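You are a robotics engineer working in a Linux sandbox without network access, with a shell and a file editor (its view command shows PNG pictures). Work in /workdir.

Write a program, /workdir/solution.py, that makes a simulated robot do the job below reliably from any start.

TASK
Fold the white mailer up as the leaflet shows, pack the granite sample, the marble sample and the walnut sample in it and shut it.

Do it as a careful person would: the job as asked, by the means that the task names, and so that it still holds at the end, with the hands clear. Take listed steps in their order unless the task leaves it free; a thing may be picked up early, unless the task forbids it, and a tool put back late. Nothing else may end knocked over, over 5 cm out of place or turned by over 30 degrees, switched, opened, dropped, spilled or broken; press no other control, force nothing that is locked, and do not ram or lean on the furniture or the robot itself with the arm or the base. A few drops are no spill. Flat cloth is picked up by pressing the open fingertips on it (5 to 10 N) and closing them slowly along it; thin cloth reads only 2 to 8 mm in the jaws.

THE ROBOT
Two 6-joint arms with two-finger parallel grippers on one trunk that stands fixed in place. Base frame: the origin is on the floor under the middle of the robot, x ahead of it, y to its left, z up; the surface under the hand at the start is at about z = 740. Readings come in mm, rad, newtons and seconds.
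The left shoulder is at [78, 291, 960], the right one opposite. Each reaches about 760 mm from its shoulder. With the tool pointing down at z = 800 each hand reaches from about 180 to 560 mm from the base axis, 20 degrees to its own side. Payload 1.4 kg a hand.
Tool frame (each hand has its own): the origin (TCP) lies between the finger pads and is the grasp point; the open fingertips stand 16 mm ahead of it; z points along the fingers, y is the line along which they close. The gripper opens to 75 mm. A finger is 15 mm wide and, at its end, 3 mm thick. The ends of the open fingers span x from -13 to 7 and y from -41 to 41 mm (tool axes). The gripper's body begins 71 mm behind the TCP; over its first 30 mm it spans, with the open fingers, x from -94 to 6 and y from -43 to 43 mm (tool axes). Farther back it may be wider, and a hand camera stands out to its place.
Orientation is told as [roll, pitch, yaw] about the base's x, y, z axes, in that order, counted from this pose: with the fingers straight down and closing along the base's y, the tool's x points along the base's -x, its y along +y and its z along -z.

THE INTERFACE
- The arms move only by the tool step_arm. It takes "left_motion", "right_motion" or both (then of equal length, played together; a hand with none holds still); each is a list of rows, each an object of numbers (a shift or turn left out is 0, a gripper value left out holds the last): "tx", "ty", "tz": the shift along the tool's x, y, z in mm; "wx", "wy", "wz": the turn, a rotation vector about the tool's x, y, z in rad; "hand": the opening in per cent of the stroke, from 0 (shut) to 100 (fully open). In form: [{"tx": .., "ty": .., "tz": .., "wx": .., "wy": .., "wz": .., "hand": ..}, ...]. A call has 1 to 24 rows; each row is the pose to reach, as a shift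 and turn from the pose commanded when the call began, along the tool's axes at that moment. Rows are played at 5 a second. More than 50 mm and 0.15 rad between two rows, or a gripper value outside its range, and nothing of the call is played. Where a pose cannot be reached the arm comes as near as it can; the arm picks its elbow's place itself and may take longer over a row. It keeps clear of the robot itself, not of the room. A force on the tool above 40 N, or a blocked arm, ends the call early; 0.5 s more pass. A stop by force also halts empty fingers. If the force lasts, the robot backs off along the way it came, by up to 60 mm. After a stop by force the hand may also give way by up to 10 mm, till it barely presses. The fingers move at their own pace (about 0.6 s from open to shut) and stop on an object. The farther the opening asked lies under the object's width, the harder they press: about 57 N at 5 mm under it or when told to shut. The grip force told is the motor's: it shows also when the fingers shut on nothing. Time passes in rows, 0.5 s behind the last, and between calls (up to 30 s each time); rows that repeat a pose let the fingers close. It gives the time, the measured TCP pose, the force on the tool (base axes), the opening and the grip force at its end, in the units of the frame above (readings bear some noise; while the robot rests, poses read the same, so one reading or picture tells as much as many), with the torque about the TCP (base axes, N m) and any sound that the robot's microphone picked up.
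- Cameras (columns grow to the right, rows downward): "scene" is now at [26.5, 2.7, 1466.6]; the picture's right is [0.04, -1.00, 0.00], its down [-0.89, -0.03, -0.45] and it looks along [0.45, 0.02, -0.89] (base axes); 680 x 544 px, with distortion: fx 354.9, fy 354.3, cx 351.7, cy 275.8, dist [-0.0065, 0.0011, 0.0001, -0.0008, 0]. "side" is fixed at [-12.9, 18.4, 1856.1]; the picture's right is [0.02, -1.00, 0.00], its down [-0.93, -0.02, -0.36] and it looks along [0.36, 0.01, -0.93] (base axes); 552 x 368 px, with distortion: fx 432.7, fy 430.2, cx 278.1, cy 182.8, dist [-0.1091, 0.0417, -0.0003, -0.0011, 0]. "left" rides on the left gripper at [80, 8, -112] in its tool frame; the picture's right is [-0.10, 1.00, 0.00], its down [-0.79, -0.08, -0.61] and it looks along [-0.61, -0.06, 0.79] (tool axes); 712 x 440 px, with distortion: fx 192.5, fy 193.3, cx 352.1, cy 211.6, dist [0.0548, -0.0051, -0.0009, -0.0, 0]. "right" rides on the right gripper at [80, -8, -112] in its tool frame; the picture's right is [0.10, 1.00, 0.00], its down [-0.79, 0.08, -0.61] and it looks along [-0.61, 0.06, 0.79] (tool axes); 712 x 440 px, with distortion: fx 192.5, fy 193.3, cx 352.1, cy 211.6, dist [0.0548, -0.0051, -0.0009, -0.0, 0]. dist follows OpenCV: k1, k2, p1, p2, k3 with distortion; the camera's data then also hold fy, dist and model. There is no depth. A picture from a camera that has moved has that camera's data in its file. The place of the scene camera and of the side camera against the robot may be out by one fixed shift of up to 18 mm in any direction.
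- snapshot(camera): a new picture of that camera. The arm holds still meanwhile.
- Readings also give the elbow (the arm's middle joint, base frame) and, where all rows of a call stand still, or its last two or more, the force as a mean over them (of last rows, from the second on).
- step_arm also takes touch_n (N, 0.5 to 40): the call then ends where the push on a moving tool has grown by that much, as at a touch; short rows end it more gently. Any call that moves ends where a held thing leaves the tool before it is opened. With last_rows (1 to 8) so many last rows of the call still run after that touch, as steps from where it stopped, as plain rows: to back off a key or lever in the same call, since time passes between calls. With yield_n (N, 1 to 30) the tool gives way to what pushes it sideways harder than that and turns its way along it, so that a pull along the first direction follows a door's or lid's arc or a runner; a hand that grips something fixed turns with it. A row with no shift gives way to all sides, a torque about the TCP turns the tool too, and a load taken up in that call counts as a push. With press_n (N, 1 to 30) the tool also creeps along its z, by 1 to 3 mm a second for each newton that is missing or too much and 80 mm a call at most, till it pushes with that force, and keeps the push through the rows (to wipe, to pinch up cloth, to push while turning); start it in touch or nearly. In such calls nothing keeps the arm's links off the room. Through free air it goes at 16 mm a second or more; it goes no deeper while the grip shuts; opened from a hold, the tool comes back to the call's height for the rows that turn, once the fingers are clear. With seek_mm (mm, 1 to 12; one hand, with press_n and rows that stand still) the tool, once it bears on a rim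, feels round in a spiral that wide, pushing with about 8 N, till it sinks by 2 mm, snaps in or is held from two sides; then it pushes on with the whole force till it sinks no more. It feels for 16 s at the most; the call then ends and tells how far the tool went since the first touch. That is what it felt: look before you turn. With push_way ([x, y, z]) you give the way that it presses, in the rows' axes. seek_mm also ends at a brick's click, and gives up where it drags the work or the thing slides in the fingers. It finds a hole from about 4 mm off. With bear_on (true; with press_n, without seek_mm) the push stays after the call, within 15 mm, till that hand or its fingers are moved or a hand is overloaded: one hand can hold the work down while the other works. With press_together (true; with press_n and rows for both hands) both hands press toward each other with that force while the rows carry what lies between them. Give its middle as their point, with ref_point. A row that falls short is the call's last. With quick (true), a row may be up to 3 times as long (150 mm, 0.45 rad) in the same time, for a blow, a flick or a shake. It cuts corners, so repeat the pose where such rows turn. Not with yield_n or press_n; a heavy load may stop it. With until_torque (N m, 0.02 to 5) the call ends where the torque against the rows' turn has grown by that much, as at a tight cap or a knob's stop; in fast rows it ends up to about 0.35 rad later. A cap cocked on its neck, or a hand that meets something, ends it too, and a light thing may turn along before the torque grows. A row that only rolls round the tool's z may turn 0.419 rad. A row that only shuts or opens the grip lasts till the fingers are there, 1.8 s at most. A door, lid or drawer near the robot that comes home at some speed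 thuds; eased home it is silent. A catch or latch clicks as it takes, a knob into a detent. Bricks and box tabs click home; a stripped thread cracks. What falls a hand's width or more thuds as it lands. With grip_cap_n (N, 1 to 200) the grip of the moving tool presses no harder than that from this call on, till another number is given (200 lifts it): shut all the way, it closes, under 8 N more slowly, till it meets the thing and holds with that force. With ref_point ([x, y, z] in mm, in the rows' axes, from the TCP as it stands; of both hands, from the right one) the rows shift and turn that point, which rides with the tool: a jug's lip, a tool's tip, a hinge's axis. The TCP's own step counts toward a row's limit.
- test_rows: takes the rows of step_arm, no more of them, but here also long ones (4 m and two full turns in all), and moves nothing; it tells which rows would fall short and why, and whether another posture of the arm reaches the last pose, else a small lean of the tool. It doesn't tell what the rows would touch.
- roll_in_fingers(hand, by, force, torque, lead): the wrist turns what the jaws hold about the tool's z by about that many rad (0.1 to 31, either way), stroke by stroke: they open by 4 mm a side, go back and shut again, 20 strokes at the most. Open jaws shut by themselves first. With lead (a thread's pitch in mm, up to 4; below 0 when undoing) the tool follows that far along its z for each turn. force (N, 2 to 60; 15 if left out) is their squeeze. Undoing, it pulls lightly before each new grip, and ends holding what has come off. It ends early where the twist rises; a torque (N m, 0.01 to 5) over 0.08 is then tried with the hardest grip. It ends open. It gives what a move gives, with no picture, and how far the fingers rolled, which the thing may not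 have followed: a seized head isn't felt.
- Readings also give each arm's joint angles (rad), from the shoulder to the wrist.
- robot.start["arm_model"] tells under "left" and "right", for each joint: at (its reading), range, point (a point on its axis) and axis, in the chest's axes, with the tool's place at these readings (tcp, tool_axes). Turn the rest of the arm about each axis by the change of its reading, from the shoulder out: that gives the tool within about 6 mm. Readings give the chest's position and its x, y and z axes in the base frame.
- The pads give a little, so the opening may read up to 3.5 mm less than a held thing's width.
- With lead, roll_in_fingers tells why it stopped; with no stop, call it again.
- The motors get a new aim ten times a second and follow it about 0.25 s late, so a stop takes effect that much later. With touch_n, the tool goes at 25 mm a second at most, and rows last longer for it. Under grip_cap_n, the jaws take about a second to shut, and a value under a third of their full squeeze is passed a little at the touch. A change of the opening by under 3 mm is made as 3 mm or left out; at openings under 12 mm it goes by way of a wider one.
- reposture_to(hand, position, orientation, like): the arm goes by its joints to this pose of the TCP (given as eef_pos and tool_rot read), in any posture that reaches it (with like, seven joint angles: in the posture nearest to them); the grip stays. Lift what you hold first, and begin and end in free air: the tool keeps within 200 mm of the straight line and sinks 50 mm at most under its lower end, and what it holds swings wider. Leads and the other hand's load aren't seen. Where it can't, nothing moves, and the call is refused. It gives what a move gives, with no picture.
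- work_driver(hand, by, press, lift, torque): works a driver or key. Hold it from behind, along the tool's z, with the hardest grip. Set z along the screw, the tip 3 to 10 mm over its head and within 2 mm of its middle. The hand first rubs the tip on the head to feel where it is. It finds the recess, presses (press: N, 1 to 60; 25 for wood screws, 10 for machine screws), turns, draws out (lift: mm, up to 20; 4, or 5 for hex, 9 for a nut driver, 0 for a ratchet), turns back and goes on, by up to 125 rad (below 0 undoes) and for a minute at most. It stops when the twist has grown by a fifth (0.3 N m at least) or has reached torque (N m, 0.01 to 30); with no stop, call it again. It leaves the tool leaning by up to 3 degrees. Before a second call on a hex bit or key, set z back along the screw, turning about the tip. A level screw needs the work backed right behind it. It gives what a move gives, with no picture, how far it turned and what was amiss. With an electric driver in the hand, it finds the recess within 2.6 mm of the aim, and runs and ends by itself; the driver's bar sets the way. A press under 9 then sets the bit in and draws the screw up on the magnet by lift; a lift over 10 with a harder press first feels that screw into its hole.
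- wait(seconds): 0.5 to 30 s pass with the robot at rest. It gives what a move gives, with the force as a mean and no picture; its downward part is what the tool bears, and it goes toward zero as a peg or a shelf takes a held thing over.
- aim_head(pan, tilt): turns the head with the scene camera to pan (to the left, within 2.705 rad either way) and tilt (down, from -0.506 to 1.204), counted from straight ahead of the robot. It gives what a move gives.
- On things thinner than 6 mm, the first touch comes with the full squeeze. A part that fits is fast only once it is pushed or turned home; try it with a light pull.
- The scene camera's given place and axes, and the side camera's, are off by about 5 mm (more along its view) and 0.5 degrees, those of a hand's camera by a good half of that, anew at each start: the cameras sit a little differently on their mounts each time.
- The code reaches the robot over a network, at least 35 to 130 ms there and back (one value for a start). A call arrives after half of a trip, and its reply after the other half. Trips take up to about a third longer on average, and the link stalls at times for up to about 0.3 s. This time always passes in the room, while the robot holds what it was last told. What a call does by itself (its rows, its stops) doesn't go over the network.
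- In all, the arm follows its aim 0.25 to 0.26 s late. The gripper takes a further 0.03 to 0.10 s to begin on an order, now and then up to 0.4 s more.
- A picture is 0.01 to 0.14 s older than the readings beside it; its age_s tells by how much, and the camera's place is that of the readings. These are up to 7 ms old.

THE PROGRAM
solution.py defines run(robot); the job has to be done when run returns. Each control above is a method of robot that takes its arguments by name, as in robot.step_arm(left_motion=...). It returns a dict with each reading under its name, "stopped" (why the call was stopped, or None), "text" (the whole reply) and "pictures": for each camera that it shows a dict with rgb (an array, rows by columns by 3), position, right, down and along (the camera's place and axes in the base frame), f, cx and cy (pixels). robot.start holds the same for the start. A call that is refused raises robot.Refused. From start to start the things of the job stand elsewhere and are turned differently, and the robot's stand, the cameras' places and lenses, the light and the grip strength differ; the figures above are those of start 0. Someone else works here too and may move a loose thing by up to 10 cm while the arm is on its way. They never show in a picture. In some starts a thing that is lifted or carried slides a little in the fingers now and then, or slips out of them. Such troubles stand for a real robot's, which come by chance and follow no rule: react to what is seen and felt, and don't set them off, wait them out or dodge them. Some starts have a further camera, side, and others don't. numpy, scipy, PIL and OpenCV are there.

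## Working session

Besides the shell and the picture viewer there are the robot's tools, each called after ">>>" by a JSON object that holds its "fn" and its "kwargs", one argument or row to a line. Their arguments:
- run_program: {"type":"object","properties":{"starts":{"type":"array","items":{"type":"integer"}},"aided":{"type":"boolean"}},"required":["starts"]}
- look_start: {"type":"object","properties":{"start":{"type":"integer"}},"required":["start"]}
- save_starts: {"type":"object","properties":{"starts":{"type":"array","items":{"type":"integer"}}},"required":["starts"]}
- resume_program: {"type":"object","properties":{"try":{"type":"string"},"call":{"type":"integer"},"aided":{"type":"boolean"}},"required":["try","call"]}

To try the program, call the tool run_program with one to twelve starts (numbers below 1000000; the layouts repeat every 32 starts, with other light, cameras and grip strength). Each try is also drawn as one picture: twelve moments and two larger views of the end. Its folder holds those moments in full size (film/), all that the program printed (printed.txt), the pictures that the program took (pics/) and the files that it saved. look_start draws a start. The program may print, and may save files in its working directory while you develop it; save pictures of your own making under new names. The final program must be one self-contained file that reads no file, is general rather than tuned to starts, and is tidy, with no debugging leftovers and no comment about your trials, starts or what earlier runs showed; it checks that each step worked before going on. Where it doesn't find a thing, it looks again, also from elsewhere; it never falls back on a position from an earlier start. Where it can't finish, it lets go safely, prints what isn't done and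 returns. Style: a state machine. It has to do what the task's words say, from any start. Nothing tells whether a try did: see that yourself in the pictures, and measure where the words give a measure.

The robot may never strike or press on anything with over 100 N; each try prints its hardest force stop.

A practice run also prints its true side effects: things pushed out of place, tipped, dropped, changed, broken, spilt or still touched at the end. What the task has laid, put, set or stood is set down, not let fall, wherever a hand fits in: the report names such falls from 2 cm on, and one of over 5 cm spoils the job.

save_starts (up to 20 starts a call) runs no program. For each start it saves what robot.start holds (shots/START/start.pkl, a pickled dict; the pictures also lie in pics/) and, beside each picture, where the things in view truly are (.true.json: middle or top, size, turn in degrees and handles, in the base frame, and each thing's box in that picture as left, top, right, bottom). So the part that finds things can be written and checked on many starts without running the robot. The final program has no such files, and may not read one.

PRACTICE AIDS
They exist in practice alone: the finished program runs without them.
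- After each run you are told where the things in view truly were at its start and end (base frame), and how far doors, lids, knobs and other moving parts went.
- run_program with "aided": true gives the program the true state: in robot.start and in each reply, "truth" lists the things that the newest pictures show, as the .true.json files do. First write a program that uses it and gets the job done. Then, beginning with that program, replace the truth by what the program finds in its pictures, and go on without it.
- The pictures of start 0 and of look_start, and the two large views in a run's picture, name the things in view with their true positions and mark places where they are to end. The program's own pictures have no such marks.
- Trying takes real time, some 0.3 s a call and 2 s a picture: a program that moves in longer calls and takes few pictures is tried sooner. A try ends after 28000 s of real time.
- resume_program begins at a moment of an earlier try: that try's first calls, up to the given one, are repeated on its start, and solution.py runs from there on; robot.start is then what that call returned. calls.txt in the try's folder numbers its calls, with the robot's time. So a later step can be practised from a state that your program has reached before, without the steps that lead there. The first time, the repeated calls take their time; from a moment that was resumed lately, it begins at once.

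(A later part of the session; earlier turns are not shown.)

```bash
cd /workdir; sed -n 1,420p solution.py
```

```text
import math
import re
from collections import Counter, namedtuple
from contextlib import suppress
from itertools import product

import cv2
import numpy as np
from scipy.ndimage import map_coordinates
from scipy.spatial.distance import cdist
from scipy.spatial.transform import Rotation

# ---------------------------------------------------------------- geometry

TABLE = 740.0
EX, EY, EZ = np.eye(3)
DOWN = np.diag([-1.0, 1.0, -1.0])


def vec(*values):
    return np.array(values, float)


def unit(v):
    return v / (np.linalg.norm(v) + 1e-12)


def cross(a, b):
    return np.array([a[1] * b[2] - a[2] * b[1], a[2] * b[0] - a[0] * b[2], a[0] * b[1] - a[1] * b[0]])


def rot(v):
    """Rotation matrix of a rotation vector."""
    return cv2.Rodrigues(np.asarray(v, float))[0]


def rotvec(R):
    return Rotation.from_matrix(R).as_rotvec()


def turn(axis, degrees):
    return rot(axis * math.radians(degrees))


def wrap(degrees):
    return (degrees + 180.0) % 360.0 - 180.0


def sind(degrees):
    return math.sin(math.radians(degrees))


def cosd(degrees):
    return math.cos(math.radians(degrees))


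def tool_axes(pointing, camera):
    """Axes of a tool whose fingers point one way and whose camera side faces, as near as it can, another."""
    z = unit(vec(*pointing))
    x = unit(vec(*camera) - (vec(*camera) @ z) * z)
    return np.array([x, cross(z, x), z]).T


# A fingertip pose, with the opening (mm) and the force (N) that the fingertips are to exert there.
Step = namedtuple("Step", "p R grip push", defaults=(0.0, np.zeros(3)))


def lifted(step, height):
    return step._replace(p=step.p + EZ * height)


def blend(a, b, t):
    """The step a fraction t of the way from step a to step b."""
    return Step(a.p + (b.p - a.p) * t, a.R @ rot(rotvec(a.R.T @ b.R) * t), a.grip + (b.grip - a.grip) * t,
                a.push + (b.push - a.push) * t)


# ---------------------------------------------------------------- arms

JOINT_LOW = vec(-2.583, -1.536, 0.035, -1.536, 0.035, -2.059)
JOINT_HIGH = vec(3.019, 2.059, 3.054, 1.536, 3.107, 2.059)
JOINT_ZERO = vec(0, 0, math.pi / 2, 0, math.pi / 2, 0)
JOINT_POINTS = vec([60, 300, 919], [80, 300, 960], [80, 300, 1224], [325, 300, 1284], [399, 300, 1284],
                   [399, 300, 1284])
LINK_MASSES = vec(0.1, 1.47, 0.98, 0.47, 0.4, 0.75)
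STIFFNESS = vec(240, 330, 220, 15, 13.5, 10)
TIP = vec(0.0, 0.0, 16.0)

# Spheres that cover a finger (x, mm behind the tip, radius) and the rest of the hand (x, y, z from the tips, radius).
FINGER_SPHERES = [(0, 5, 9), (-6, 18, 14), (-4, 34, 14), (-22, 34, 14), (-6, 52, 17), (-34, 52, 18), (-10, 72, 21),
                  (-44, 72, 24), (-74, 72, 22)]
HAND_SPHERES = [(-22, -26, -100, 34), (-22, 26, -100, 34), (-68, -26, -100, 34), (-68, 26, -100, 34),
                (-44, 0, -140, 45), (-44, 0, -185, 50), (20, 0, -140, 16), (50, 0, -138, 16), (80, 0, -132, 30)]

# Spread of the calibration terms: joint offsets, sag, play, base shift and tilt, camera mount.
ARM_SPREAD = np.concatenate([[0.015, 0.02, 0.025, 0.04, 0.03, 0.05], [1e-6, 0.001, 0.001, 0.008, 0.008, 0.01],
                             [1e-6, 0.002, 0.002, 0.003, 0.002, 0.002], [10, 10, 5], [0.008] * 3,
                             [3, 3, 3], [0.006] * 3])


def forward(side, q):
    """TCP place and axes, and the joints' points and axes, at joint angles q."""
    axes = vec([0, 0, -side], [0, 1, 0], [0, 1, 0], [0, 1, 0], [0, 0, side], [-side, 0, 0])
    R, t, points, turned = np.eye(3), np.zeros(3), [], []
    for axis, point, angle in zip(axes, JOINT_POINTS * [1, side, 1], q - JOINT_ZERO):
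        points.append(R @ point + t)
        turned.append(R @ axis)
        step = rot(axis * angle)
        t = R @ (point - step @ point) + t
        R = R @ step
    tool = R @ vec([0, 0, 1], [0, 1, 0], [-1, 0, 0])
    return R @ vec(565.3, 300 * side, 1240) + t, tool, np.array(points), np.array(turned)


def inverse(side, p, R):
    """Joint angles that put the TCP at p with axes R, or None."""
    wrist = p - 166.3 * R[:, 2] - 44 * R[:, 0] - vec(60, 300 * side, 960)
    swing = math.atan2(wrist[1], wrist[0])
    out = vec(math.cos(swing), math.sin(swing), 0)
    normal = vec(-out[1], out[0], 0)
    lean = float(np.clip(R[:, 2] @ normal, -1, 1))
    link = unit(R[:, 2] - lean * normal)
    wrist = wrist - 74 * link
    r, h = wrist @ out - 20, wrist[2]
    upper, lower, crank = 264.0, math.hypot(245, 60), math.atan2(60, 245)
    cosine = (r * r + h * h - upper ** 2 - lower ** 2) / (2 * upper * lower)
    if abs(cosine) > 1:
        return None
    bend = math.acos(cosine)
    rise = math.atan2(h, r) + math.atan2(lower * math.sin(bend), upper + lower * cosine)
    pitch = (rise - bend - crank - math.atan2(link[2], link @ out) + math.pi) % (2 * math.pi) - math.pi
    x0 = cross(normal, link)
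    roll = math.atan2(R[:, 0] @ cross(R[:, 2], x0), R[:, 0] @ x0)
    return vec(-side * swing, math.pi / 2 - rise, bend + crank, pitch, math.pi / 2 + side * math.asin(lean),
               -side * roll)


def joint_room(q):
    """How far (rad) the nearest joint is from its limit."""
    return -1.0 if q is None else float(min((q - JOINT_LOW).min(), (JOINT_HIGH - q).min()))


def body_room(side, q):
    """How far (mm) the hand is from the robot's platform and from the arm's own column."""
    p, R, points, _ = forward(side, q)
    parts = np.vstack([p + vec([0, 0, 0], [-30, 0, -45], [80, 8 * side, -112], [-44, 0, -90]) @ R.T, points[3]])
    over = np.maximum(np.abs(parts) - [157, 450, 853], 0)
    over[:, 0] *= parts[:, 0] > 0
    beside = parts - [60, 300 * side, 998]
    beside[:, 2] = np.maximum(beside[:, 2], 0)
    return min((np.linalg.norm(over, axis=1) - [17, 30, 24, 57, 45]).min(),
               (np.linalg.norm(beside, axis=1) - [77, 90, 81, 103, 94]).min())


def kept_clear(side, q):
    """Joint angles like q, with the hand moved out and up as far as the robot's body calls for."""
    p, R = forward(side, q)[:2]
    away = unit((p - (0, 300 * side, 0)) * [1, 1, 0] + (50, 0, 80))
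    for shift in range(0, 80, 4):
        moved = inverse(side, p + away * shift, R)
        if joint_room(moved) > 0.02 and body_room(side, moved) > 9:
            return moved
    return q


def gravity_torques(side, q):
    p, R, points, axes = forward(side, q)
    centres = np.array([points[0], (points[1] + points[2]) / 2, (points[2] + points[3]) / 2,
                        (points[3] + points[4]) / 2, points[4] + 20 * R[:, 2], p + R @ vec(-35, 0, -90)])
    mass = np.cumsum(LINK_MASSES[::-1])[::-1]
    lever = np.cumsum((centres * LINK_MASSES[:, None])[::-1], 0)[::-1] - points * mass[:, None]
    return 9.81e-3 * (lever[:, 0] * axes[:, 1] - lever[:, 1] * axes[:, 0])


class Arm:
    """One arm: its calibration, its commanded pose and its last readings. Poses are those of the fingertips."""

    def __init__(self, name):
        self.name = name
        self.side = 1 if name == "left" else -1
        self.base = vec(60, 300 * self.side, TABLE)
        self.terms = np.zeros(len(ARM_SPREAD))
        self.trim = np.zeros(3)
        self.command = self.read = self.joints = self.force = self.gap = self.aim = None
        self.adrift = False

    def take(self, reply):
        angles = Rotation.from_euler("xyz", reply[self.name + "_tool_rot"])
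        self.read = vec(*reply[self.name + "_eef_pos"]), angles.as_matrix() @ DOWN
        self.joints = np.delete(vec(*reply[self.name + "_joint angles"]), 2)
        self.force = vec(*reply[self.name + "_contact_force"])
        self.gap = reply[self.name + "_finger_gap"]

    def true_tcp(self, q, terms=None):
        c = self.terms if terms is None else terms
        torque = gravity_torques(self.side, q)
        p, R, points, _ = forward(self.side, q + c[:6] + c[6:12] * torque + c[12:18] * np.tanh(torque / 0.05))
        tilt = rot(c[21:24])
        return points[0] + tilt @ (p - points[0]) + c[18:21], tilt @ R

    def pose(self):
        """Where the fingertips truly are."""
        p, R = self.true_tcp(self.joints)
        p = p + self.read[0] - forward(self.side, self.joints)[0]
        return Step(p + R @ TIP, R, self.gap)

    def spheres(self):
        """Centres and radii of spheres that cover the arm; the last three cover its camera."""
        tips, points = self.pose(), forward(self.side, self.joints)[2]
        fingers = [(x, way * (self.gap / 2 + r / 3), -back, r) for x, back, r in FINGER_SPHERES for way in (-1, 1)]
        hand = np.array(fingers + HAND_SPHERES)
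        along = np.linspace(0, 1, 6)[:, None]
        links = np.vstack([points[1] + (points[2] - points[1]) * along, points[2] + (points[3] - points[2]) * along,
                           points[4], points[4] - 45 * tips.R[:, 2]])
        return np.vstack([links, tips.p + hand[:, :3] @ tips.R.T]), np.concatenate([np.full(14, 54.0), hand[:, 3]])

    def solve(self, step):
        """The joint angles to command for a step, or None."""
        goal = step.p - step.R @ TIP
        p, R = goal, step.R
        q = inverse(self.side, p, R)
        if q is None:
            p = goal + 20 * unit(self.base - goal)
            q = inverse(self.side, p, R)
        for _ in range(2):
            if q is None:
                return None
            at, turned = self.true_tcp(q)
            p, R = p + goal - at, step.R @ turned.T @ R
            q = inverse(self.side, p, R)
        if q is not None and step.push.any():
            _, _, points, axes = forward(self.side, q)
            q = q + np.cross(axes, step.p - points) @ step.push / 1000 / STIFFNESS
        return q

    def skeleton(self, step):
        """Points along the middle of the forearm, the wrist and the hand at a step."""
        p, R, points, _ = forward(self.side, self.solve(step))
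        return np.linspace(points[2:5], [*points[3:5], p - 44 * R[:, 0]], 8).reshape(-1, 3)

    def reaches(self, step, margin=0.06):
        q = self.solve(step)
        return joint_room(q) > margin and q[2] > 0.55 and body_room(self.side, q) > 8

    def leaned(self, step, headroom=0.0):
        """The step, with the fingers leaning out or in as far as the reach, there and so much higher, calls for."""
        axis = cross(unit((step.p - self.base) * [1, 1, 0]), EZ)
        for degrees in sorted(range(-21, 46, 3), key=abs):
            tried = step._replace(R=turn(axis, degrees) @ step.R)
            if all(self.reaches(lifted(tried, height)) for height in {0.0, headroom}):
                return tried
        return step

    def resync(self):
        """Takes the measured pose for the commanded one, as the robot does after a stop; that is only nearly true."""
        grip = self.gap if self.aim is None else self.aim.grip
        self.command, self.aim, self.trim = self.read, self.pose()._replace(grip=grip), np.zeros(3)
        self.adrift = True


# ---------------------------------------------------------------- motion

class Trouble(Exception):
    """A step of the job did not work."""


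class Rig:
    """Both arms, moved through true fingertip poses."""

    def __init__(self, robot):
        self.robot = robot
        self.carrying, self.clicks = False, 0
        self.head_terms = np.zeros(6)
        self.left, self.right = self.arms = Arm("left"), Arm("right")
        self.take(robot.start)
        for arm in self.arms:
            arm.resync()
            arm.adrift = False

    def take(self, reply):
        self.reply = reply
        for arm in self.arms:
            arm.take(reply)

    def other(self, arm):
        return self.left if arm is self.right else self.right

    def move(self, *jobs, speed=25.0, **options):
        """Moves arms along straight lines through their steps, at so many mm a row. False if it was stopped."""
        plans = []
        for arm, way in jobs:
            at, steps = arm.aim, []
            for step in way if isinstance(way, list) else [way]:
                count = max(np.linalg.norm(step.p - at.p) / speed, np.linalg.norm(rotvec(at.R.T @ step.R)) / 0.11,
                            np.linalg.norm(step.push - at.push) / 5, 1)
                count = math.ceil(count - 1e-6)
                steps += [blend(at, step, i / count) for i in range(1, count + 1)]
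                at = step
            plans.append((arm, [(step, arm.solve(step._replace(p=step.p + arm.trim))) for step in steps]))
        return self.play(plans, options)

    def swing(self, *jobs):
        """Moves arms by their joints through free air, each through its steps."""
        plans = []
        for arm, way in jobs:
            arm.trim = np.zeros(3)
            at, rows = inverse(arm.side, *arm.command), []
            at = arm.joints if at is None else at
            for step in way if isinstance(way, list) else [way]:
                q = arm.solve(step)
                if q is None:
                    raise Trouble(f"the {arm.name} hand can't reach {step.p.round()}")
                count = math.ceil(max(np.abs(q - at)[:3].sum() / 0.1, np.abs(q - at).sum() / 0.2, 1))
                rows += [(step, kept_clear(arm.side, at + (q - at) * i / count)) for i in range(1, count)] + [(step, q)]
                at = q
            plans.append((arm, rows))
        return self.play(plans, {})

    def play(self, plans, options, patience=15):
        """Plays rows of (step, joint angles), going on after card has slid off a finger or jolted the resting hand."""
        plans = [(arm, self.spaced(arm, rows)) for arm, rows in plans]
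        length = max(len(rows) for _, rows in plans)
        holding = [(arm, arm.aim) for arm in self.arms if arm not in dict(plans)]
        plans = [(arm, rows + rows[-1:] * (length - len(rows))) for arm, rows in plans]
        for first in range(0, length, 24):
            motion = {}
            for arm, rows in plans:
                p0, R0 = arm.command
                motion[arm.name + "_motion"] = [
                    dict(zip(("tx", "ty", "tz", "wx", "wy", "wz", "hand"),
                             map(float, (*R0.T @ (p - p0), *rotvec(R0.T @ R), np.clip(step.grip / 0.75, 0, 100)))))
                    for step, p, R in rows[first:first + 24]]
            self.take(self.robot.step_arm(**motion, **options))
            self.clicks += "".join(re.findall("heard:.*", self.reply["text"])).count("click")
            halted = self.reply["stopped"] or "short" in self.reply["text"]
            for arm, rows in plans:
                step, p, R = rows[first:first + 24][-1]
                arm.aim, arm.command = step, (p, R)
            for arm in self.arms if self.reply["stopped"] else dict(plans) if halted else ():
                arm.resync()
            jolts = [arm.name + r" hand\): the force" for arm, aim in holding if aim.push.any()]
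            lost = re.search(r"row (\d+).*(" + "|".join(["held thing left"] + jolts) + ")", self.reply["text"])
            if lost and patience > 0 and not self.carrying:
                if holding:
                    self.move(*holding, speed=4)
                done = min(first + int(lost[1]), length - 1)
                return self.play([(arm, [(step, inverse(arm.side, p, R)) for step, p, R in rows[done:]])
                                  for arm, rows in plans], options, patience - (5 if "force" in lost[2] else 1))
            if halted and "touch_n" in options and self.reply["stopped"]:
                return False
            if halted:
                raise Trouble("a move ended early: " + str(self.reply["stopped"] or "out of reach"))
        return True

    @staticmethod
    def spaced(arm, rows):
        """TCP poses for the rows' joint angles, with more rows put in where one would be too long."""
        out, at = [], Step(*arm.command)
        for step, q in rows:
            if joint_room(q) < 0.004:
                raise Trouble(f"the {arm.name} hand can't reach {step.p.round()}")
            to = Step(*forward(arm.side, q)[:2])
            count = math.ceil(max(np.linalg.norm(to.p - at.p) / 45, np.linalg.norm(rotvec(at.R.T @ to.R)) / 0.14, 0.5))
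            out += [(step, *blend(at, to, i / count)[:2]) for i in range(1, count + 1)]
            at = to
        return out

    def settle(self, *arms, tolerance=0.8, limit=8, **pressing):
        """Takes out what the soft joints leave of the way: in free air, or along a top that is pressed on."""
        for _ in range(3):
            errors = [(arm, (arm.aim.p - arm.pose().p) * [1, 1, not pressing]) for arm in arms]
            errors = [(arm, error) for arm, error in errors if np.linalg.norm(error) > tolerance]
            if not errors:
                return
            for arm, error in errors:
                trim = np.clip(arm.trim + 0.9 * error, -limit, limit)
                if joint_room(arm.solve(arm.aim._replace(p=arm.aim.p + trim))) > 0.01:
                    arm.trim = trim
            self.move(*[(arm, arm.aim) for arm in arms], **pressing)

    def anchor(self, *arms):
        """Makes the commanded poses known again, in free air."""
        for arm in arms:
            place, angles, joints = (self.reply[arm.name + key] for key in ("_eef_pos", "_tool_rot", "_joint angles"))
            arm.resync()
            with suppress(self.robot.Refused):
                self.take(self.robot.reposture_to(hand=arm.name, position=place, orientation=angles, like=joints))
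                arm.adrift = False

    def picture(self, arm=None):
        camera = arm.name if arm else "scene"
        return Picture(self.robot.snapshot(camera=camera)["pictures"][camera], self, arm)

    def wait(self, seconds):
        self.take(self.robot.wait(seconds=seconds))


# ---------------------------------------------------------------- the mailer

# The mailer's own axes: X along the front wall to the right, Y toward the lid, Z up; the origin is under the floor's
# middle. A panel is (parent, a point of its crease, the way it extends from there, its outline), all of the flat blank.
def mirrored(points, sx=-1, sy=1):
    return [(x * sx, y * sy) for x, y in points]


def both_halves(half):
    return half + mirrored(half)[::-1]


EAR = [(105, 63.5), (108, 63.5), (160, 65), (163.7, 69), (163.7, 106.8), (138.7, 120.6), (105, 123)]
WING = [(97, 127.4), (100.1, 127.6), (114.5, 132.2), (129.2, 144.4), (142, 161.3), (152, 178.4), (152.1, 219.1),
        (97, 238.4)]
PANELS = {
    "floor": (None, (0, 0), (0, 1), both_halves([(108.3, -61.5), (108.3, 61.5)])),
    "front": ("floor", (0, -61.5), (0, -1),
              both_halves([(105, -61.5), (105, -124.7), (10, -124.8), (7, -118), (2, -115)])),
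    "back": ("floor", (0, 61.5), (0, 1), both_halves([(105, 61.5), (105, 124.5)])),
    "lid": ("back", (0, 124.5), (0, 1), both_halves([(98.5, 124.5), (98.5, 244.3)])),
    "tuck": ("lid", (0, 244.3), (0, 1), both_halves([(93, 244.3), (93, 284.8), (86.7, 295.7), (75.5, 301.9)])),
}
```

```bash
cd /workdir; sed -n 420,900p solution.py
```

```text
}
for sx, end in ((-1, "left "), (1, "right ")):
    PANELS.update({
        end + "front ear": ("front", (105 * sx, 0), (sx, 0), mirrored(EAR, sx, -1)),
        end + "back ear": ("back", (105 * sx, 0), (sx, 0), mirrored(EAR, sx)),
        end + "wing": ("lid", (97 * sx, 0), (sx, 0), mirrored(WING, sx)),
        end + "outer": ("floor", (108.3 * sx, 0), (sx, 0),
                        mirrored([(108.3, -62), (171.3, -63), (171.3, 63), (108.3, 62)], sx)),
        end + "top": (end + "outer", (171.3 * sx, 0), (sx, 0),
                      mirrored([(171.3, -61), (178, -59.1), (178, 59.1), (171.3, 61)], sx)),
        end + "inner": (end + "top", (178 * sx, 0), (sx, 0),
                        mirrored([(178, -59.1), (241.3, -56), (241.3, 56), (178, 59.1)], sx)),
    })


NAMES = list(PANELS)
CREASES = np.array([(*PANELS[name][1], 1.5) for name in NAMES])
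CREASE_AXES = np.array([(PANELS[name][2][1], -PANELS[name][2][0], 0.0) for name in NAMES])


def rides_on(name, other):
    return name is not None and (name == other or rides_on(PANELS[name][0], other))


RIDES_ON = np.array([[rides_on(name, other) for other in NAMES] for name in NAMES])
PANEL_MAP = np.full((900, 1000), -1, np.int32)
for index, name in enumerate(NAMES):
    corners = np.round((np.array(PANELS[name][3]) + [250, 135]) * 2).astype(np.int32)
    cv2.fillPoly(PANEL_MAP, [corners], index)


def panel_at(flat):
    """The index of the panel at points of the flat blank, or -1."""
    cells = np.clip((flat[..., :2] + [250, 135]) * 2 + 0.5, 0, [999, 899]).astype(int)
    return PANEL_MAP[cells[..., 1], cells[..., 0]]


def panel_edges(spacing=6.0):
    """Points along all panels' edges: the panel, the place, the outward way, and whether the card is cut there."""
    rows = []
    for index, name in enumerate(NAMES):
        corners = np.array([(x, y, 1.5) for x, y in PANELS[name][3]])
        for a, b in zip(corners, np.roll(corners, -1, 0)):
            count = int(np.linalg.norm(b - a) / spacing - 0.3)
            for k in range(count):
                p, out = a + (b - a) * (k + 0.5) / count, cross(unit(b - a), EZ)
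                out = out if panel_at(p - 2 * out) == index else -out
                other = int(panel_at(p + 1.2 * out))
                crease = other >= 0 and (PANELS[name][0] == NAMES[other] or PANELS[NAMES[other]][0] == name)
                if not (abs(p[0]) > 240 and 19 < abs(p[1]) < 46):
                    rows.append((index, p, out, not crease))
    return [np.array(column) for column in zip(*rows)]


EDGE_PANEL, EDGE_PLACE, EDGE_OUT, EDGE_CUT = panel_edges()


class Mailer:
    """Where the mailer lies (x, y, yaw in degrees) and how far each crease is folded (degrees)."""

    def __init__(self, x, y, yaw, folds=()):
        self.pose = vec(x, y, yaw)
        self.folds = {name: 0.0 for name in NAMES} | dict(folds)

    @property
    def origin(self):
        return vec(*self.pose[:2], TABLE)

    @property
    def axes(self):
        return turn(EZ, self.pose[2])

    def at(self, X, Y, Z):
        return self.origin + self.axes @ vec(X, Y, Z)

    def local(self, p):
        return (p - self.origin) @ self.axes

    def changed(self, folds=()):
        return Mailer(*self.pose, self.folds | dict(folds))

    def frames(self):
        """For each panel, the rotation and shift that take its points from the flat blank to the base frame."""
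        turns, shifts = [self.axes], [self.origin]
        for name, crease, axis in list(zip(NAMES, CREASES, CREASE_AXES))[1:]:
            parent, fold = NAMES.index(PANELS[name][0]), turn(axis, self.folds[name])
            turns.append(turns[parent] @ fold)
            shifts.append(turns[parent] @ (crease - fold @ crease) + shifts[parent])
        return np.array(turns), np.array(shifts)

    def points(self, name, flat):
        """Base-frame places of points (X, Y, Z of the flat blank) on a panel."""
        turns, shifts = self.frames()
        return np.asarray(flat, float) @ turns[NAMES.index(name)].T + shifts[NAMES.index(name)]

    def distance_from(self, other):
        """The farthest that a corner of the floor lies from where the other mailer has it."""
        return max(np.linalg.norm(self.at(X, Y, 0) - other.at(X, Y, 0)) for X in (-108, 108) for Y in (-61, 61))


# ---------------------------------------------------------------- pictures

HEAD_SPREAD = vec(12, 12, 12, 0.01, 0.01, 0.01)


class Picture:
    """A picture, with its camera where the calibration puts it."""

    def __init__(self, data, rig, arm=None):
        self.rgb, self.arm = np.ascontiguousarray(data["rgb"]), arm
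        self.focus, self.centre = vec(data["f"], data.get("fy", data["f"])), vec(data["cx"], data["cy"])
        self.lens = vec(*data.get("dist", [0.0] * 5))
        self.given = vec(*data["position"]), vec(data["right"], data["down"], data["along"]).T
        self.terms, self.spread = (arm.terms, ARM_SPREAD) if arm else (rig.head_terms, HEAD_SPREAD)
        self.joints, self.strain = (arm.joints, np.linalg.norm(arm.aim.push)) if arm else (None, 0.0)
        spheres = [[part[:-3] if other is arm else part for part in other.spheres()] for other in rig.arms]
        self.spheres = [np.concatenate(parts) for parts in zip(*spheres)]
        self.logs = cv2.GaussianBlur(np.log(self.rgb.astype(np.float32) + 8), (0, 0), 0.7)
        self.white, self.bright = 1.3 * self.logs[..., 2] - self.logs[..., 0], self.logs[..., 2]
        self.place, self.axes = self.camera()

    def camera(self):
        place, axes = self.given
        if not self.arm:
            return place + self.terms[:3], axes @ rot(self.terms[3:])
        p, R = forward(self.arm.side, self.joints)[:2]
        true_p, true_R = self.arm.true_tcp(self.joints)
        return true_p + true_R @ ((place - p) @ R + self.terms[24:27]), true_R @ rot(self.terms[27:]) @ R.T @ axes

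    def project(self, points):
        d = (points - self.place) @ self.axes
        depth = np.maximum(d[..., 2], 1)
        x, y = d[..., 0] / depth, d[..., 1] / depth
        k1, k2, p1, p2, k3 = self.lens
        r2 = np.minimum(x * x + y * y, 6)
        grow = 1 + r2 * (k1 + r2 * (k2 + r2 * k3))
        bent = np.stack([x * grow + 2 * p1 * x * y + p2 * (r2 + 2 * x * x),
                         y * grow + p1 * (r2 + 2 * y * y) + 2 * p2 * x * y], -1)
        return bent * self.focus + self.centre

    def framed(self, points):
        pixels = self.project(points)
        inside = (pixels > 3).all(-1) & (pixels < vec(*self.rgb.shape[1::-1]) - 4).all(-1)
        return inside & ((points - self.place) @ self.axes[:, 2] > 30)

    def shows(self, points):
        """Which points are in the picture and not behind an arm or the robot's platform."""
        rays = points - self.place
        lengths = np.linalg.norm(rays, axis=-1, keepdims=True)
        centres, radii = self.spheres[0] - self.place, self.spheres[1]
        along = rays / lengths @ centres.T
        behind = ((centres ** 2).sum(1) - along ** 2 < radii ** 2) & (along > 0) & (along < lengths)
        at_platform = self.place[2] + rays[..., 2] * max(168 - self.place[0], 0) / np.maximum(rays[..., 0], 1)
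        past_platform = (points[..., 0] > 168) & (at_platform > 856 * (self.place[0] < 168))
        return self.framed(points) & ~behind.any(-1) & past_platform

    def look_up(self, image, pixels):
        return map_coordinates(image, [pixels[..., 1], pixels[..., 0]], order=1, mode="nearest")

    def from_above(self, image, points):
        """An image resampled at a grid of base-frame points."""
        pixels = self.project(points).astype(np.float32)
        return cv2.remap(image, pixels[..., 0], pixels[..., 1], cv2.INTER_LINEAR, borderMode=cv2.BORDER_REPLICATE)

    def across(self, points, outward, along):
        """For edge points: their pixels, the edge's normal there, and the pixels gained along it for each mm moved."""
        pixels = self.project(points)
        slopes = np.stack([self.project(points + 0.1 * axis) - pixels for axis in np.eye(3)], -1) * 10
        way = np.einsum("nij,nj->ni", slopes, along)
        normals = way[:, ::-1] * [1, -1] / (np.linalg.norm(way, axis=1, keepdims=True) + 1e-9)
        gains = np.einsum("ni,nij->nj", normals, slopes)
        signs = np.sign((gains * outward).sum(1))[:, None]
        return pixels, normals * signs, gains * signs


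def card_depth(frames, eye, points):
    """For each panel and point: how far along the way from the eye to that point the panel lies (1 at the point)."""
    turns, shifts = frames
    eyes = np.einsum("kij,ki->kj", turns, eye - shifts)
    rays = (points - eye) @ turns
    depth = (1.5 - eyes[:, 2:]) / np.where(np.abs(rays[..., 2]) < 1e-6, 1e-6, rays[..., 2])
    met = panel_at(eyes[:, None] + depth[..., None] * rays) == np.arange(len(NAMES))[:, None]
    return np.where(met & (depth > 0), depth, np.inf)


class Edges:
    """The mailer's edges that a picture should show: card against the bench, or against card that lies behind it."""

    def __init__(self, picture, mailer, chosen=slice(None)):
        self.picture, self.frames = picture, mailer.frames()
        panels, cut, eye = EDGE_PANEL[chosen], EDGE_CUT[chosen], picture.place
        turns = self.frames[0][panels]
        middle = np.einsum("nij,nj->ni", turns, EDGE_PLACE[chosen]) + self.frames[1][panels]
        out, up = np.einsum("nij,nj->ni", turns, EDGE_OUT[chosen]), turns[:, :, 2]
        along, distance = np.cross(up, out), np.linalg.norm(middle - eye, axis=1)
        ray, pixel = (middle - eye) / distance[:, None], distance / picture.focus[0]
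        aside = np.cross(ray, along)
        aside *= (np.sign((aside * out).sum(1)) / (np.linalg.norm(aside, axis=1) + 1e-9))[:, None]
        facing, band = -(ray * up).sum(1), -3 * (ray * out).sum(1) / pixel

        depth = card_depth(self.frames, eye, middle)
        depth[panels, np.arange(len(panels))] = np.inf
        probe = aside * (1.5 + 1.6 * pixel)[:, None]
        inner, outer = (card_depth(self.frames, eye, middle + way * probe).min(0) for way in (-1, 1))
        clear = (np.minimum(depth.min(0), outer + 0.02) > 1 - 1.5 / distance) & picture.shows(middle)
        ridge = cut & (band > 0.5) & (np.isfinite(outer) | (np.abs(facing) < 0.2))
        step = ~ridge & np.isfinite(inner) & (np.abs(facing) > 0.2) & (outer > 1 + 12 / distance)
        rim = np.where(cut[:, None], up * np.sign(facing)[:, None], aside) * 1.5

        keep = clear & (step | ridge)
        self.panels, self.ridge, self.band = panels[keep], ridge[keep], band[keep]
        self.on_bench, self.shaded = ~np.isfinite(outer[keep]), np.abs(up[keep, 2]) < 0.8
        self.points = (middle + rim * step[:, None])[keep]
        self.pixels, self.normals, self.gains = picture.across(self.points, aside[keep], along[keep])

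    def responses(self, reach):
        """Offsets (pixels) across the edges, and how much like its edge the picture looks at each."""
        offsets = np.arange(-reach, reach + 0.01, 0.5)
        pixels = self.pixels[:, None] + offsets[:, None] * self.normals[:, None]
        apart = (self.normals * np.where(self.ridge, self.band / 2 + 1.4, 1.2)[:, None])[:, None]
        picture, ways = self.picture, pixels + apart * vec(-1, 0, 1)[:, None, None, None]
        inner, middle, outer = picture.look_up(picture.bright, ways)
        whiter = np.subtract(*picture.look_up(picture.white, ways[::2])) * self.on_bench[:, None]
        contrast = np.abs(inner - outer)
        step = np.maximum(whiter, 0.6 * contrast * (self.shaded | ~self.on_bench)[:, None])
        return offsets, np.where(self.ridge[:, None], (inner + outer) / 2 - middle - 0.3 * contrast, step)

    def measure(self, reach):
        """How far (pixels) each edge lies from where it should, and whether it was found."""
        offsets, found = self.responses(reach + 0.5)
        peaks = (found[:, 1:-1] >= found[:, :-2]) & (found[:, 1:-1] > found[:, 2:])
        worth = np.minimum(found, 0.22 + 0.15 * found)[:, 1:-1] * peaks * np.exp(-0.4 * (offsets[1:-1] / reach) ** 2)
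        best, rows = worth.argmax(1) + 1, np.arange(len(found))
        before, top, after = (found[rows, best + k] for k in (-1, 0, 1))
        finer = 0.25 * (before - after) / np.minimum(before - 2 * top + after, -1e-6)
        return offsets[best] + np.clip(finer, -0.5, 0.5), (worth.max(1, initial=0) > 0) & (top > 0.06)

    def slopes(self, mailer, folds):
        """Pixels gained across each edge for the mailer's pose and folds, and for the camera's place and turn."""
        turns, shifts = self.frames
        columns = [self.gains[:, 0], self.gains[:, 1],
                   np.radians(np.cross(self.points - mailer.origin, self.gains)[:, 2])]
        for k in map(NAMES.index, folds):
            lever = np.cross(self.points - turns[k] @ CREASES[k] - shifts[k], self.gains)
            columns.append(np.radians(lever @ turns[k] @ CREASE_AXES[k]) * RIDES_ON[self.panels, k])
        camera = np.hstack([self.gains, np.cross(self.points - self.picture.place, self.gains)])
        return np.array(columns).T, -camera


def fit(pictures, mailer, folds, spread, camera_spread, reaches, chosen=slice(None)):
    """Moves the mailer, the named folds and the cameras till the edges lie on those in the pictures.

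    The spreads tell how far each may be off. Gives the fit's information matrix."""
    size = 3 + len(folds)
    prior = np.diag(np.concatenate([spread, np.ravel(camera_spread)]) ** -2.0)
    moved = np.zeros(len(prior))
    for reach in reaches:
        rows, offsets = [], []
        for n, picture in enumerate(pictures):
            edges = Edges(picture, mailer, chosen)
            offset, found = edges.measure(reach)
            row = np.zeros((len(found), len(prior)))
            row[:, :size], row[:, size + 6 * n:size + 6 * n + 6] = edges.slopes(mailer, folds)
            rows.append(row[found])
            offsets.append(offset[found])
        rows, offsets, change = np.vstack(rows), np.concatenate(offsets), np.zeros(len(prior))
        for k in range(6):
            width = max(0.6, reach / (2 + k))
            weights = 1 / (1 + ((offsets - rows @ change) / width) ** 2) ** 2 / max(1, width) ** 2
            information = rows.T @ (rows * weights[:, None]) + prior
            change = np.linalg.solve(information, rows.T @ (weights * offsets) - prior @ moved)
        moved += change
        mailer.pose += change[:3]
        for name, degrees in zip(folds, change[3:size]):
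            mailer.folds[name] += degrees
        for picture, own in zip(pictures, change[size:].reshape(-1, 6)):
            picture.place, picture.axes = picture.place + own[:3], rot(own[3:]) @ picture.axes
    return information


def support(pictures, mailer, chosen=slice(None), reach=1.5):
    """How many of the mailer's edge points are found where they should be, and how many should be seen."""
    found = [Edges(picture, mailer, chosen).measure(reach)[1] for picture in pictures]
    return sum(hits.sum() for hits in found), sum(len(hits) for hits in found)


def table_grid(xs, ys, z=TABLE):
    return np.stack([*np.meshgrid(xs, ys, indexing="ij"), np.full((len(xs), len(ys)), z)], -1)


def search_mailer(picture, mailer, yaws):
    """Mailers, folded like this one, that best match the white shape in a picture from the head; the best first."""
    xs, ys, half = np.arange(-150, 1100, 5.0), np.arange(-750, 750, 5.0), 76
    grid = table_grid(xs, ys)
    white = picture.from_above(cv2.GaussianBlur(picture.white, (0, 0), 0.7), grid)
    seen = picture.shows(grid).astype(np.float32)
    slopes = [cv2.Sobel(white, cv2.CV_32F, *order, scale=0.25) for order in ((0, 1), (1, 0))]
    scale = cv2.erode(seen, np.ones((3, 3))) / (np.hypot(*slopes) + 0.12)
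    slopes, matches = [slope * scale for slope in slopes], []
    around = np.arange(-half, half + 1) * 5.0
    for yaw in yaws:
        tried = Mailer(*mailer.pose[:2], yaw, mailer.folds)
        patch = table_grid(around + tried.pose[0], around + tried.pose[1]).reshape(-1, 3)
        shape = np.isfinite(card_depth(tried.frames(), picture.place, patch).min(0)).reshape(2 * half + 1, -1)
        shape = cv2.GaussianBlur(shape.astype(np.float32), (0, 0), 0.9)
        score = sum(cv2.matchTemplate(slope, cv2.Sobel(shape, cv2.CV_32F, *order), cv2.TM_CCORR)
                    for slope, order in zip(slopes, ((0, 1), (1, 0))))
        i, j = np.unravel_index(score.argmax(), score.shape)
        matches.append((score[i, j], Mailer(xs[i + half], ys[j + half], yaw, mailer.folds)))
    return [match for _, match in sorted(matches, key=lambda pair: -pair[0])]


def edges_of(names):
    """Which edge points ride on any of these panels."""
    return RIDES_ON[EDGE_PANEL][:, [NAMES.index(name) for name in names]].any(1)


def likeness(pictures, mailer):
    """Grows with each stretch of edge that is seen where it should be, and shrinks with each that is not."""
    total = 0.0
    for picture in pictures:
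        edges = Edges(picture, mailer)
        crowd = np.maximum(1 - cdist(edges.pixels, edges.pixels, "sqeuclidean") / 12, 0).sum(1)
        total += (np.clip((edges.responses(1.0)[1].max(1) - 0.07) / 0.1, -0.7, 1) / crowd).sum()
    return total


def doubt(name, low, high):
    """The two ends of the range in which a crease may stand."""
    return {name: low}, {name: high}


def scan(pictures, mailer, low, high):
    """The folds between low and high that suit the pictures best, unless the present ones suit them better."""
    sweep = 0.0
    for name in low:
        k = NAMES.index(name)
        radii = np.linalg.norm(np.cross(EDGE_PLACE[edges_of([name])] - CREASES[k], CREASE_AXES[k]), axis=1)
        sweep += radii.max() * math.radians(abs(high[name] - low[name]))
    tries = [{name: low[name] + (high[name] - low[name]) * t for name in low}
             for t in np.linspace(0, 1, int(sweep / 3.2) + 2)] + [{name: mailer.folds[name] for name in low}]
    return max(tries, key=lambda folds: likeness(pictures, mailer.changed(folds))
               - max(abs(folds[name] - mailer.folds[name]) for name in folds) / 30)


def track(pictures, mailer, doubts):
    """Fits the mailer to the pictures, trying out the doubtful folds. Gives the share of its edges that is found."""
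    unsure = [name for low, _ in doubts for name in low]
    for picture in pictures:
        picture.place, picture.axes = picture.camera()
    camera_spread = np.outer([1 + picture.strain / 4 for picture in pictures], [1, 1, 1, 0.003, 0.003, 0.003])
    fit(pictures, mailer, [], [10, 10, 3], camera_spread, (7, 5, 3, 2), ~edges_of(unsure))
    for _ in range(2 if doubts else 1):
        for low, high in doubts:
            mailer.folds.update(scan(pictures, mailer, low, high))
        spread = [2, 2, 1] + [8 if name in unsure else 4 for name in NAMES[1:]]
        fit(pictures, mailer, NAMES[1:], spread, camera_spread, (4, 3, 2, 1.5))
    found, expected = support(pictures, mailer)
    return found / max(expected, 40)


# ---------------------------------------------------------------- calibration

class Calibration:
    """Finds the errors of the arms and cameras from pictures of the flat blank."""

    def __init__(self):
        self.sightings = []

    def add(self, picture, blank):
        """Takes in a picture, if the blank's edges are well found in it."""
        known = sum(other.terms is picture.terms for other, *_ in self.sightings)
        tries = [np.zeros(3)] + [way * axis for axis in np.eye(3) * 0.05 for way in (-1, 1)] * (known < 3)
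        for nudge in tries:
            picture.place, picture.axes = picture.camera()
            picture.axes = picture.axes @ rot(nudge)
            reaches = (24, 16) * (known < 3) + (10, 6, 4, 2.5, 2, 2)
            information = fit([picture], blank.changed(), [], [1e-3] * 3, [15] * 3 + [0.07] * 3, reaches)
            found, expected = support([picture], blank)
            if found > max(60, 0.7 * expected):
                noise = np.linalg.inv(information[3:, 3:]) + np.diag([0.5 ** 2] * 3 + [0.002 ** 2] * 3)
                seen = blank.local(picture.place), blank.axes.T @ picture.axes
                sighting = picture, blank, seen, np.linalg.cholesky(np.linalg.inv(noise)).T
                self.sightings.append((*sighting, self.slopes(*sighting)))
                self.solve()
                return True
        return False

    def forget(self, blank):
        """Drops the pictures of a blank that did not lie still."""
        for picture, *_ in self.sightings:
            picture.terms[:] = 0
        self.sightings = [sighting for sighting in self.sightings if sighting[1] is not blank]
        if self.sightings:
            self.solve()

    @staticmethod
    def misfit(picture, blank, seen, weights):
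        place, axes = picture.camera()
        return weights @ np.concatenate([place - blank.at(*seen[0]), rotvec(axes @ (blank.axes @ seen[1]).T)])

    def slopes(self, picture, blank, *rest):
        """The arrays of unknowns that bear on a sighting, their spreads, and its misfit's slopes for them."""
        now, blocks = self.misfit(picture, blank, *rest), []
        for values, spread in ((picture.terms, picture.spread), (blank.pose, vec(1e3, 1e3, 1e3))):
            columns = []
            for k, step in enumerate(np.minimum(spread / 100, 0.05)):
                values[k] += step
                columns.append((self.misfit(picture, blank, *rest) - now) / step)
                values[k] -= step
            blocks.append((values, spread, np.array(columns).T))
        return blocks

    def solve(self):
        blocks = {id(values): (values, spread) for *_, own in self.sightings for values, spread, _ in own}
        starts = dict(zip(blocks, np.cumsum([0] + [len(values) for values, _ in blocks.values()])))
        spread = np.concatenate([spread for _, spread in blocks.values()])
        for k in range(4):
            normal = np.eye(len(spread))
            pull = np.concatenate([values for values, _ in blocks.values()]) / spread * (spread < 1e3)
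            for *sighting, own in self.sightings:
                misfit, row = self.misfit(*sighting), np.zeros((6, len(spread)))
                for values, scale, slopes in own:
                    row[:, starts[id(values)]:starts[id(values)] + len(values)] = slopes * scale
                weight = 1 / (1 + misfit @ misfit / 30) if k else 1
                normal += weight * row.T @ row
                pull += weight * row.T @ misfit
            change = np.linalg.solve(normal, -pull) * spread
            for key, (values, _) in blocks.items():
                values += change[starts[key]:starts[key] + len(values)]


# ---------------------------------------------------------------- the bench and the samples

SAMPLES = "granite", "marble", "walnut"
SAMPLE_CORNERS = vec(*[(x, y, z) for x in (-40, 40) for y in (-22, 22) for z in (0, 18)])
CELL = 5.0
MAP_X, MAP_Y = np.arange(50, 1000, CELL), np.arange(-750, 750, CELL)


def ramp(values, low, high):
    return np.clip((values - low) / (high - low), 0, 1).astype(np.float32)


def covered(picture, mailer, grid, margin, within=np.inf):
    """Which points of a grid are in line with the mailer (or, within 1, behind it), with a margin of so many cells."""
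    depth = card_depth(mailer.frames(), picture.place, grid.reshape(-1, 3)).min(0).reshape(grid.shape[:2])
    return cv2.dilate((depth < within).astype(np.uint8), np.ones((2 * margin + 1,) * 2)) > 0


def tints(picture, mailer, grid):
    """How much darker, bluer and greener than the bench's wood a picture is at the points of a grid."""
    middle = table_grid(np.arange(320, 620, 12.0), np.arange(-480, 480, 12.0))
    bare = picture.shows(middle) & ~covered(picture, mailer, middle, 1)
    colours = picture.from_above(picture.logs, middle)[bare if bare.sum() > 20 else ...].reshape(-1, 3)
    blueness = colours[:, 2] - colours[:, 0]
    wood = np.median(colours[blueness < np.percentile(blueness, 15) + 0.17], axis=0)
    red, green, blue = np.moveaxis(picture.from_above(picture.logs, grid) - wood, -1, 0)
    return -green, blue - red, green - red


class Bench:
    """The bench's front edge, and how far each place on it is from the leaflet and from its other edges."""

    def __init__(self, picture, mailer):
        grid = table_grid(MAP_X, MAP_Y)
        dark, blue, _ = tints(picture, mailer, grid)
        seen = picture.shows(grid) & ~covered(picture, mailer, grid, 3)
        wood = (blue < 0.16) & (dark < 0.55)
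        middle = seen & (np.abs(grid[..., 1]) < 450)
        share = (middle & wood & (dark < 0.4)).sum(1) / np.maximum(middle.sum(1), 1)
        self.front = MAP_X[np.argmax(np.cumsum((0.5 - share) * (MAP_X < 420)))] + CELL / 2
        other = (seen & ~wood & (grid[..., 0] > self.front + 10)).astype(np.uint8)
        other = cv2.morphologyEx(cv2.medianBlur(other, 3), cv2.MORPH_OPEN, np.ones((13, 13)))
        self.distances = cv2.distanceTransform(1 - other, cv2.DIST_L2, 5) * CELL

    def room(self, points):
        cells = np.clip((points[..., :2] - [MAP_X[0], MAP_Y[0]]) / CELL + 0.5, 0, vec(*self.distances.shape) - 1)
        return self.distances[cells[..., 0].astype(int), cells[..., 1].astype(int)]
```

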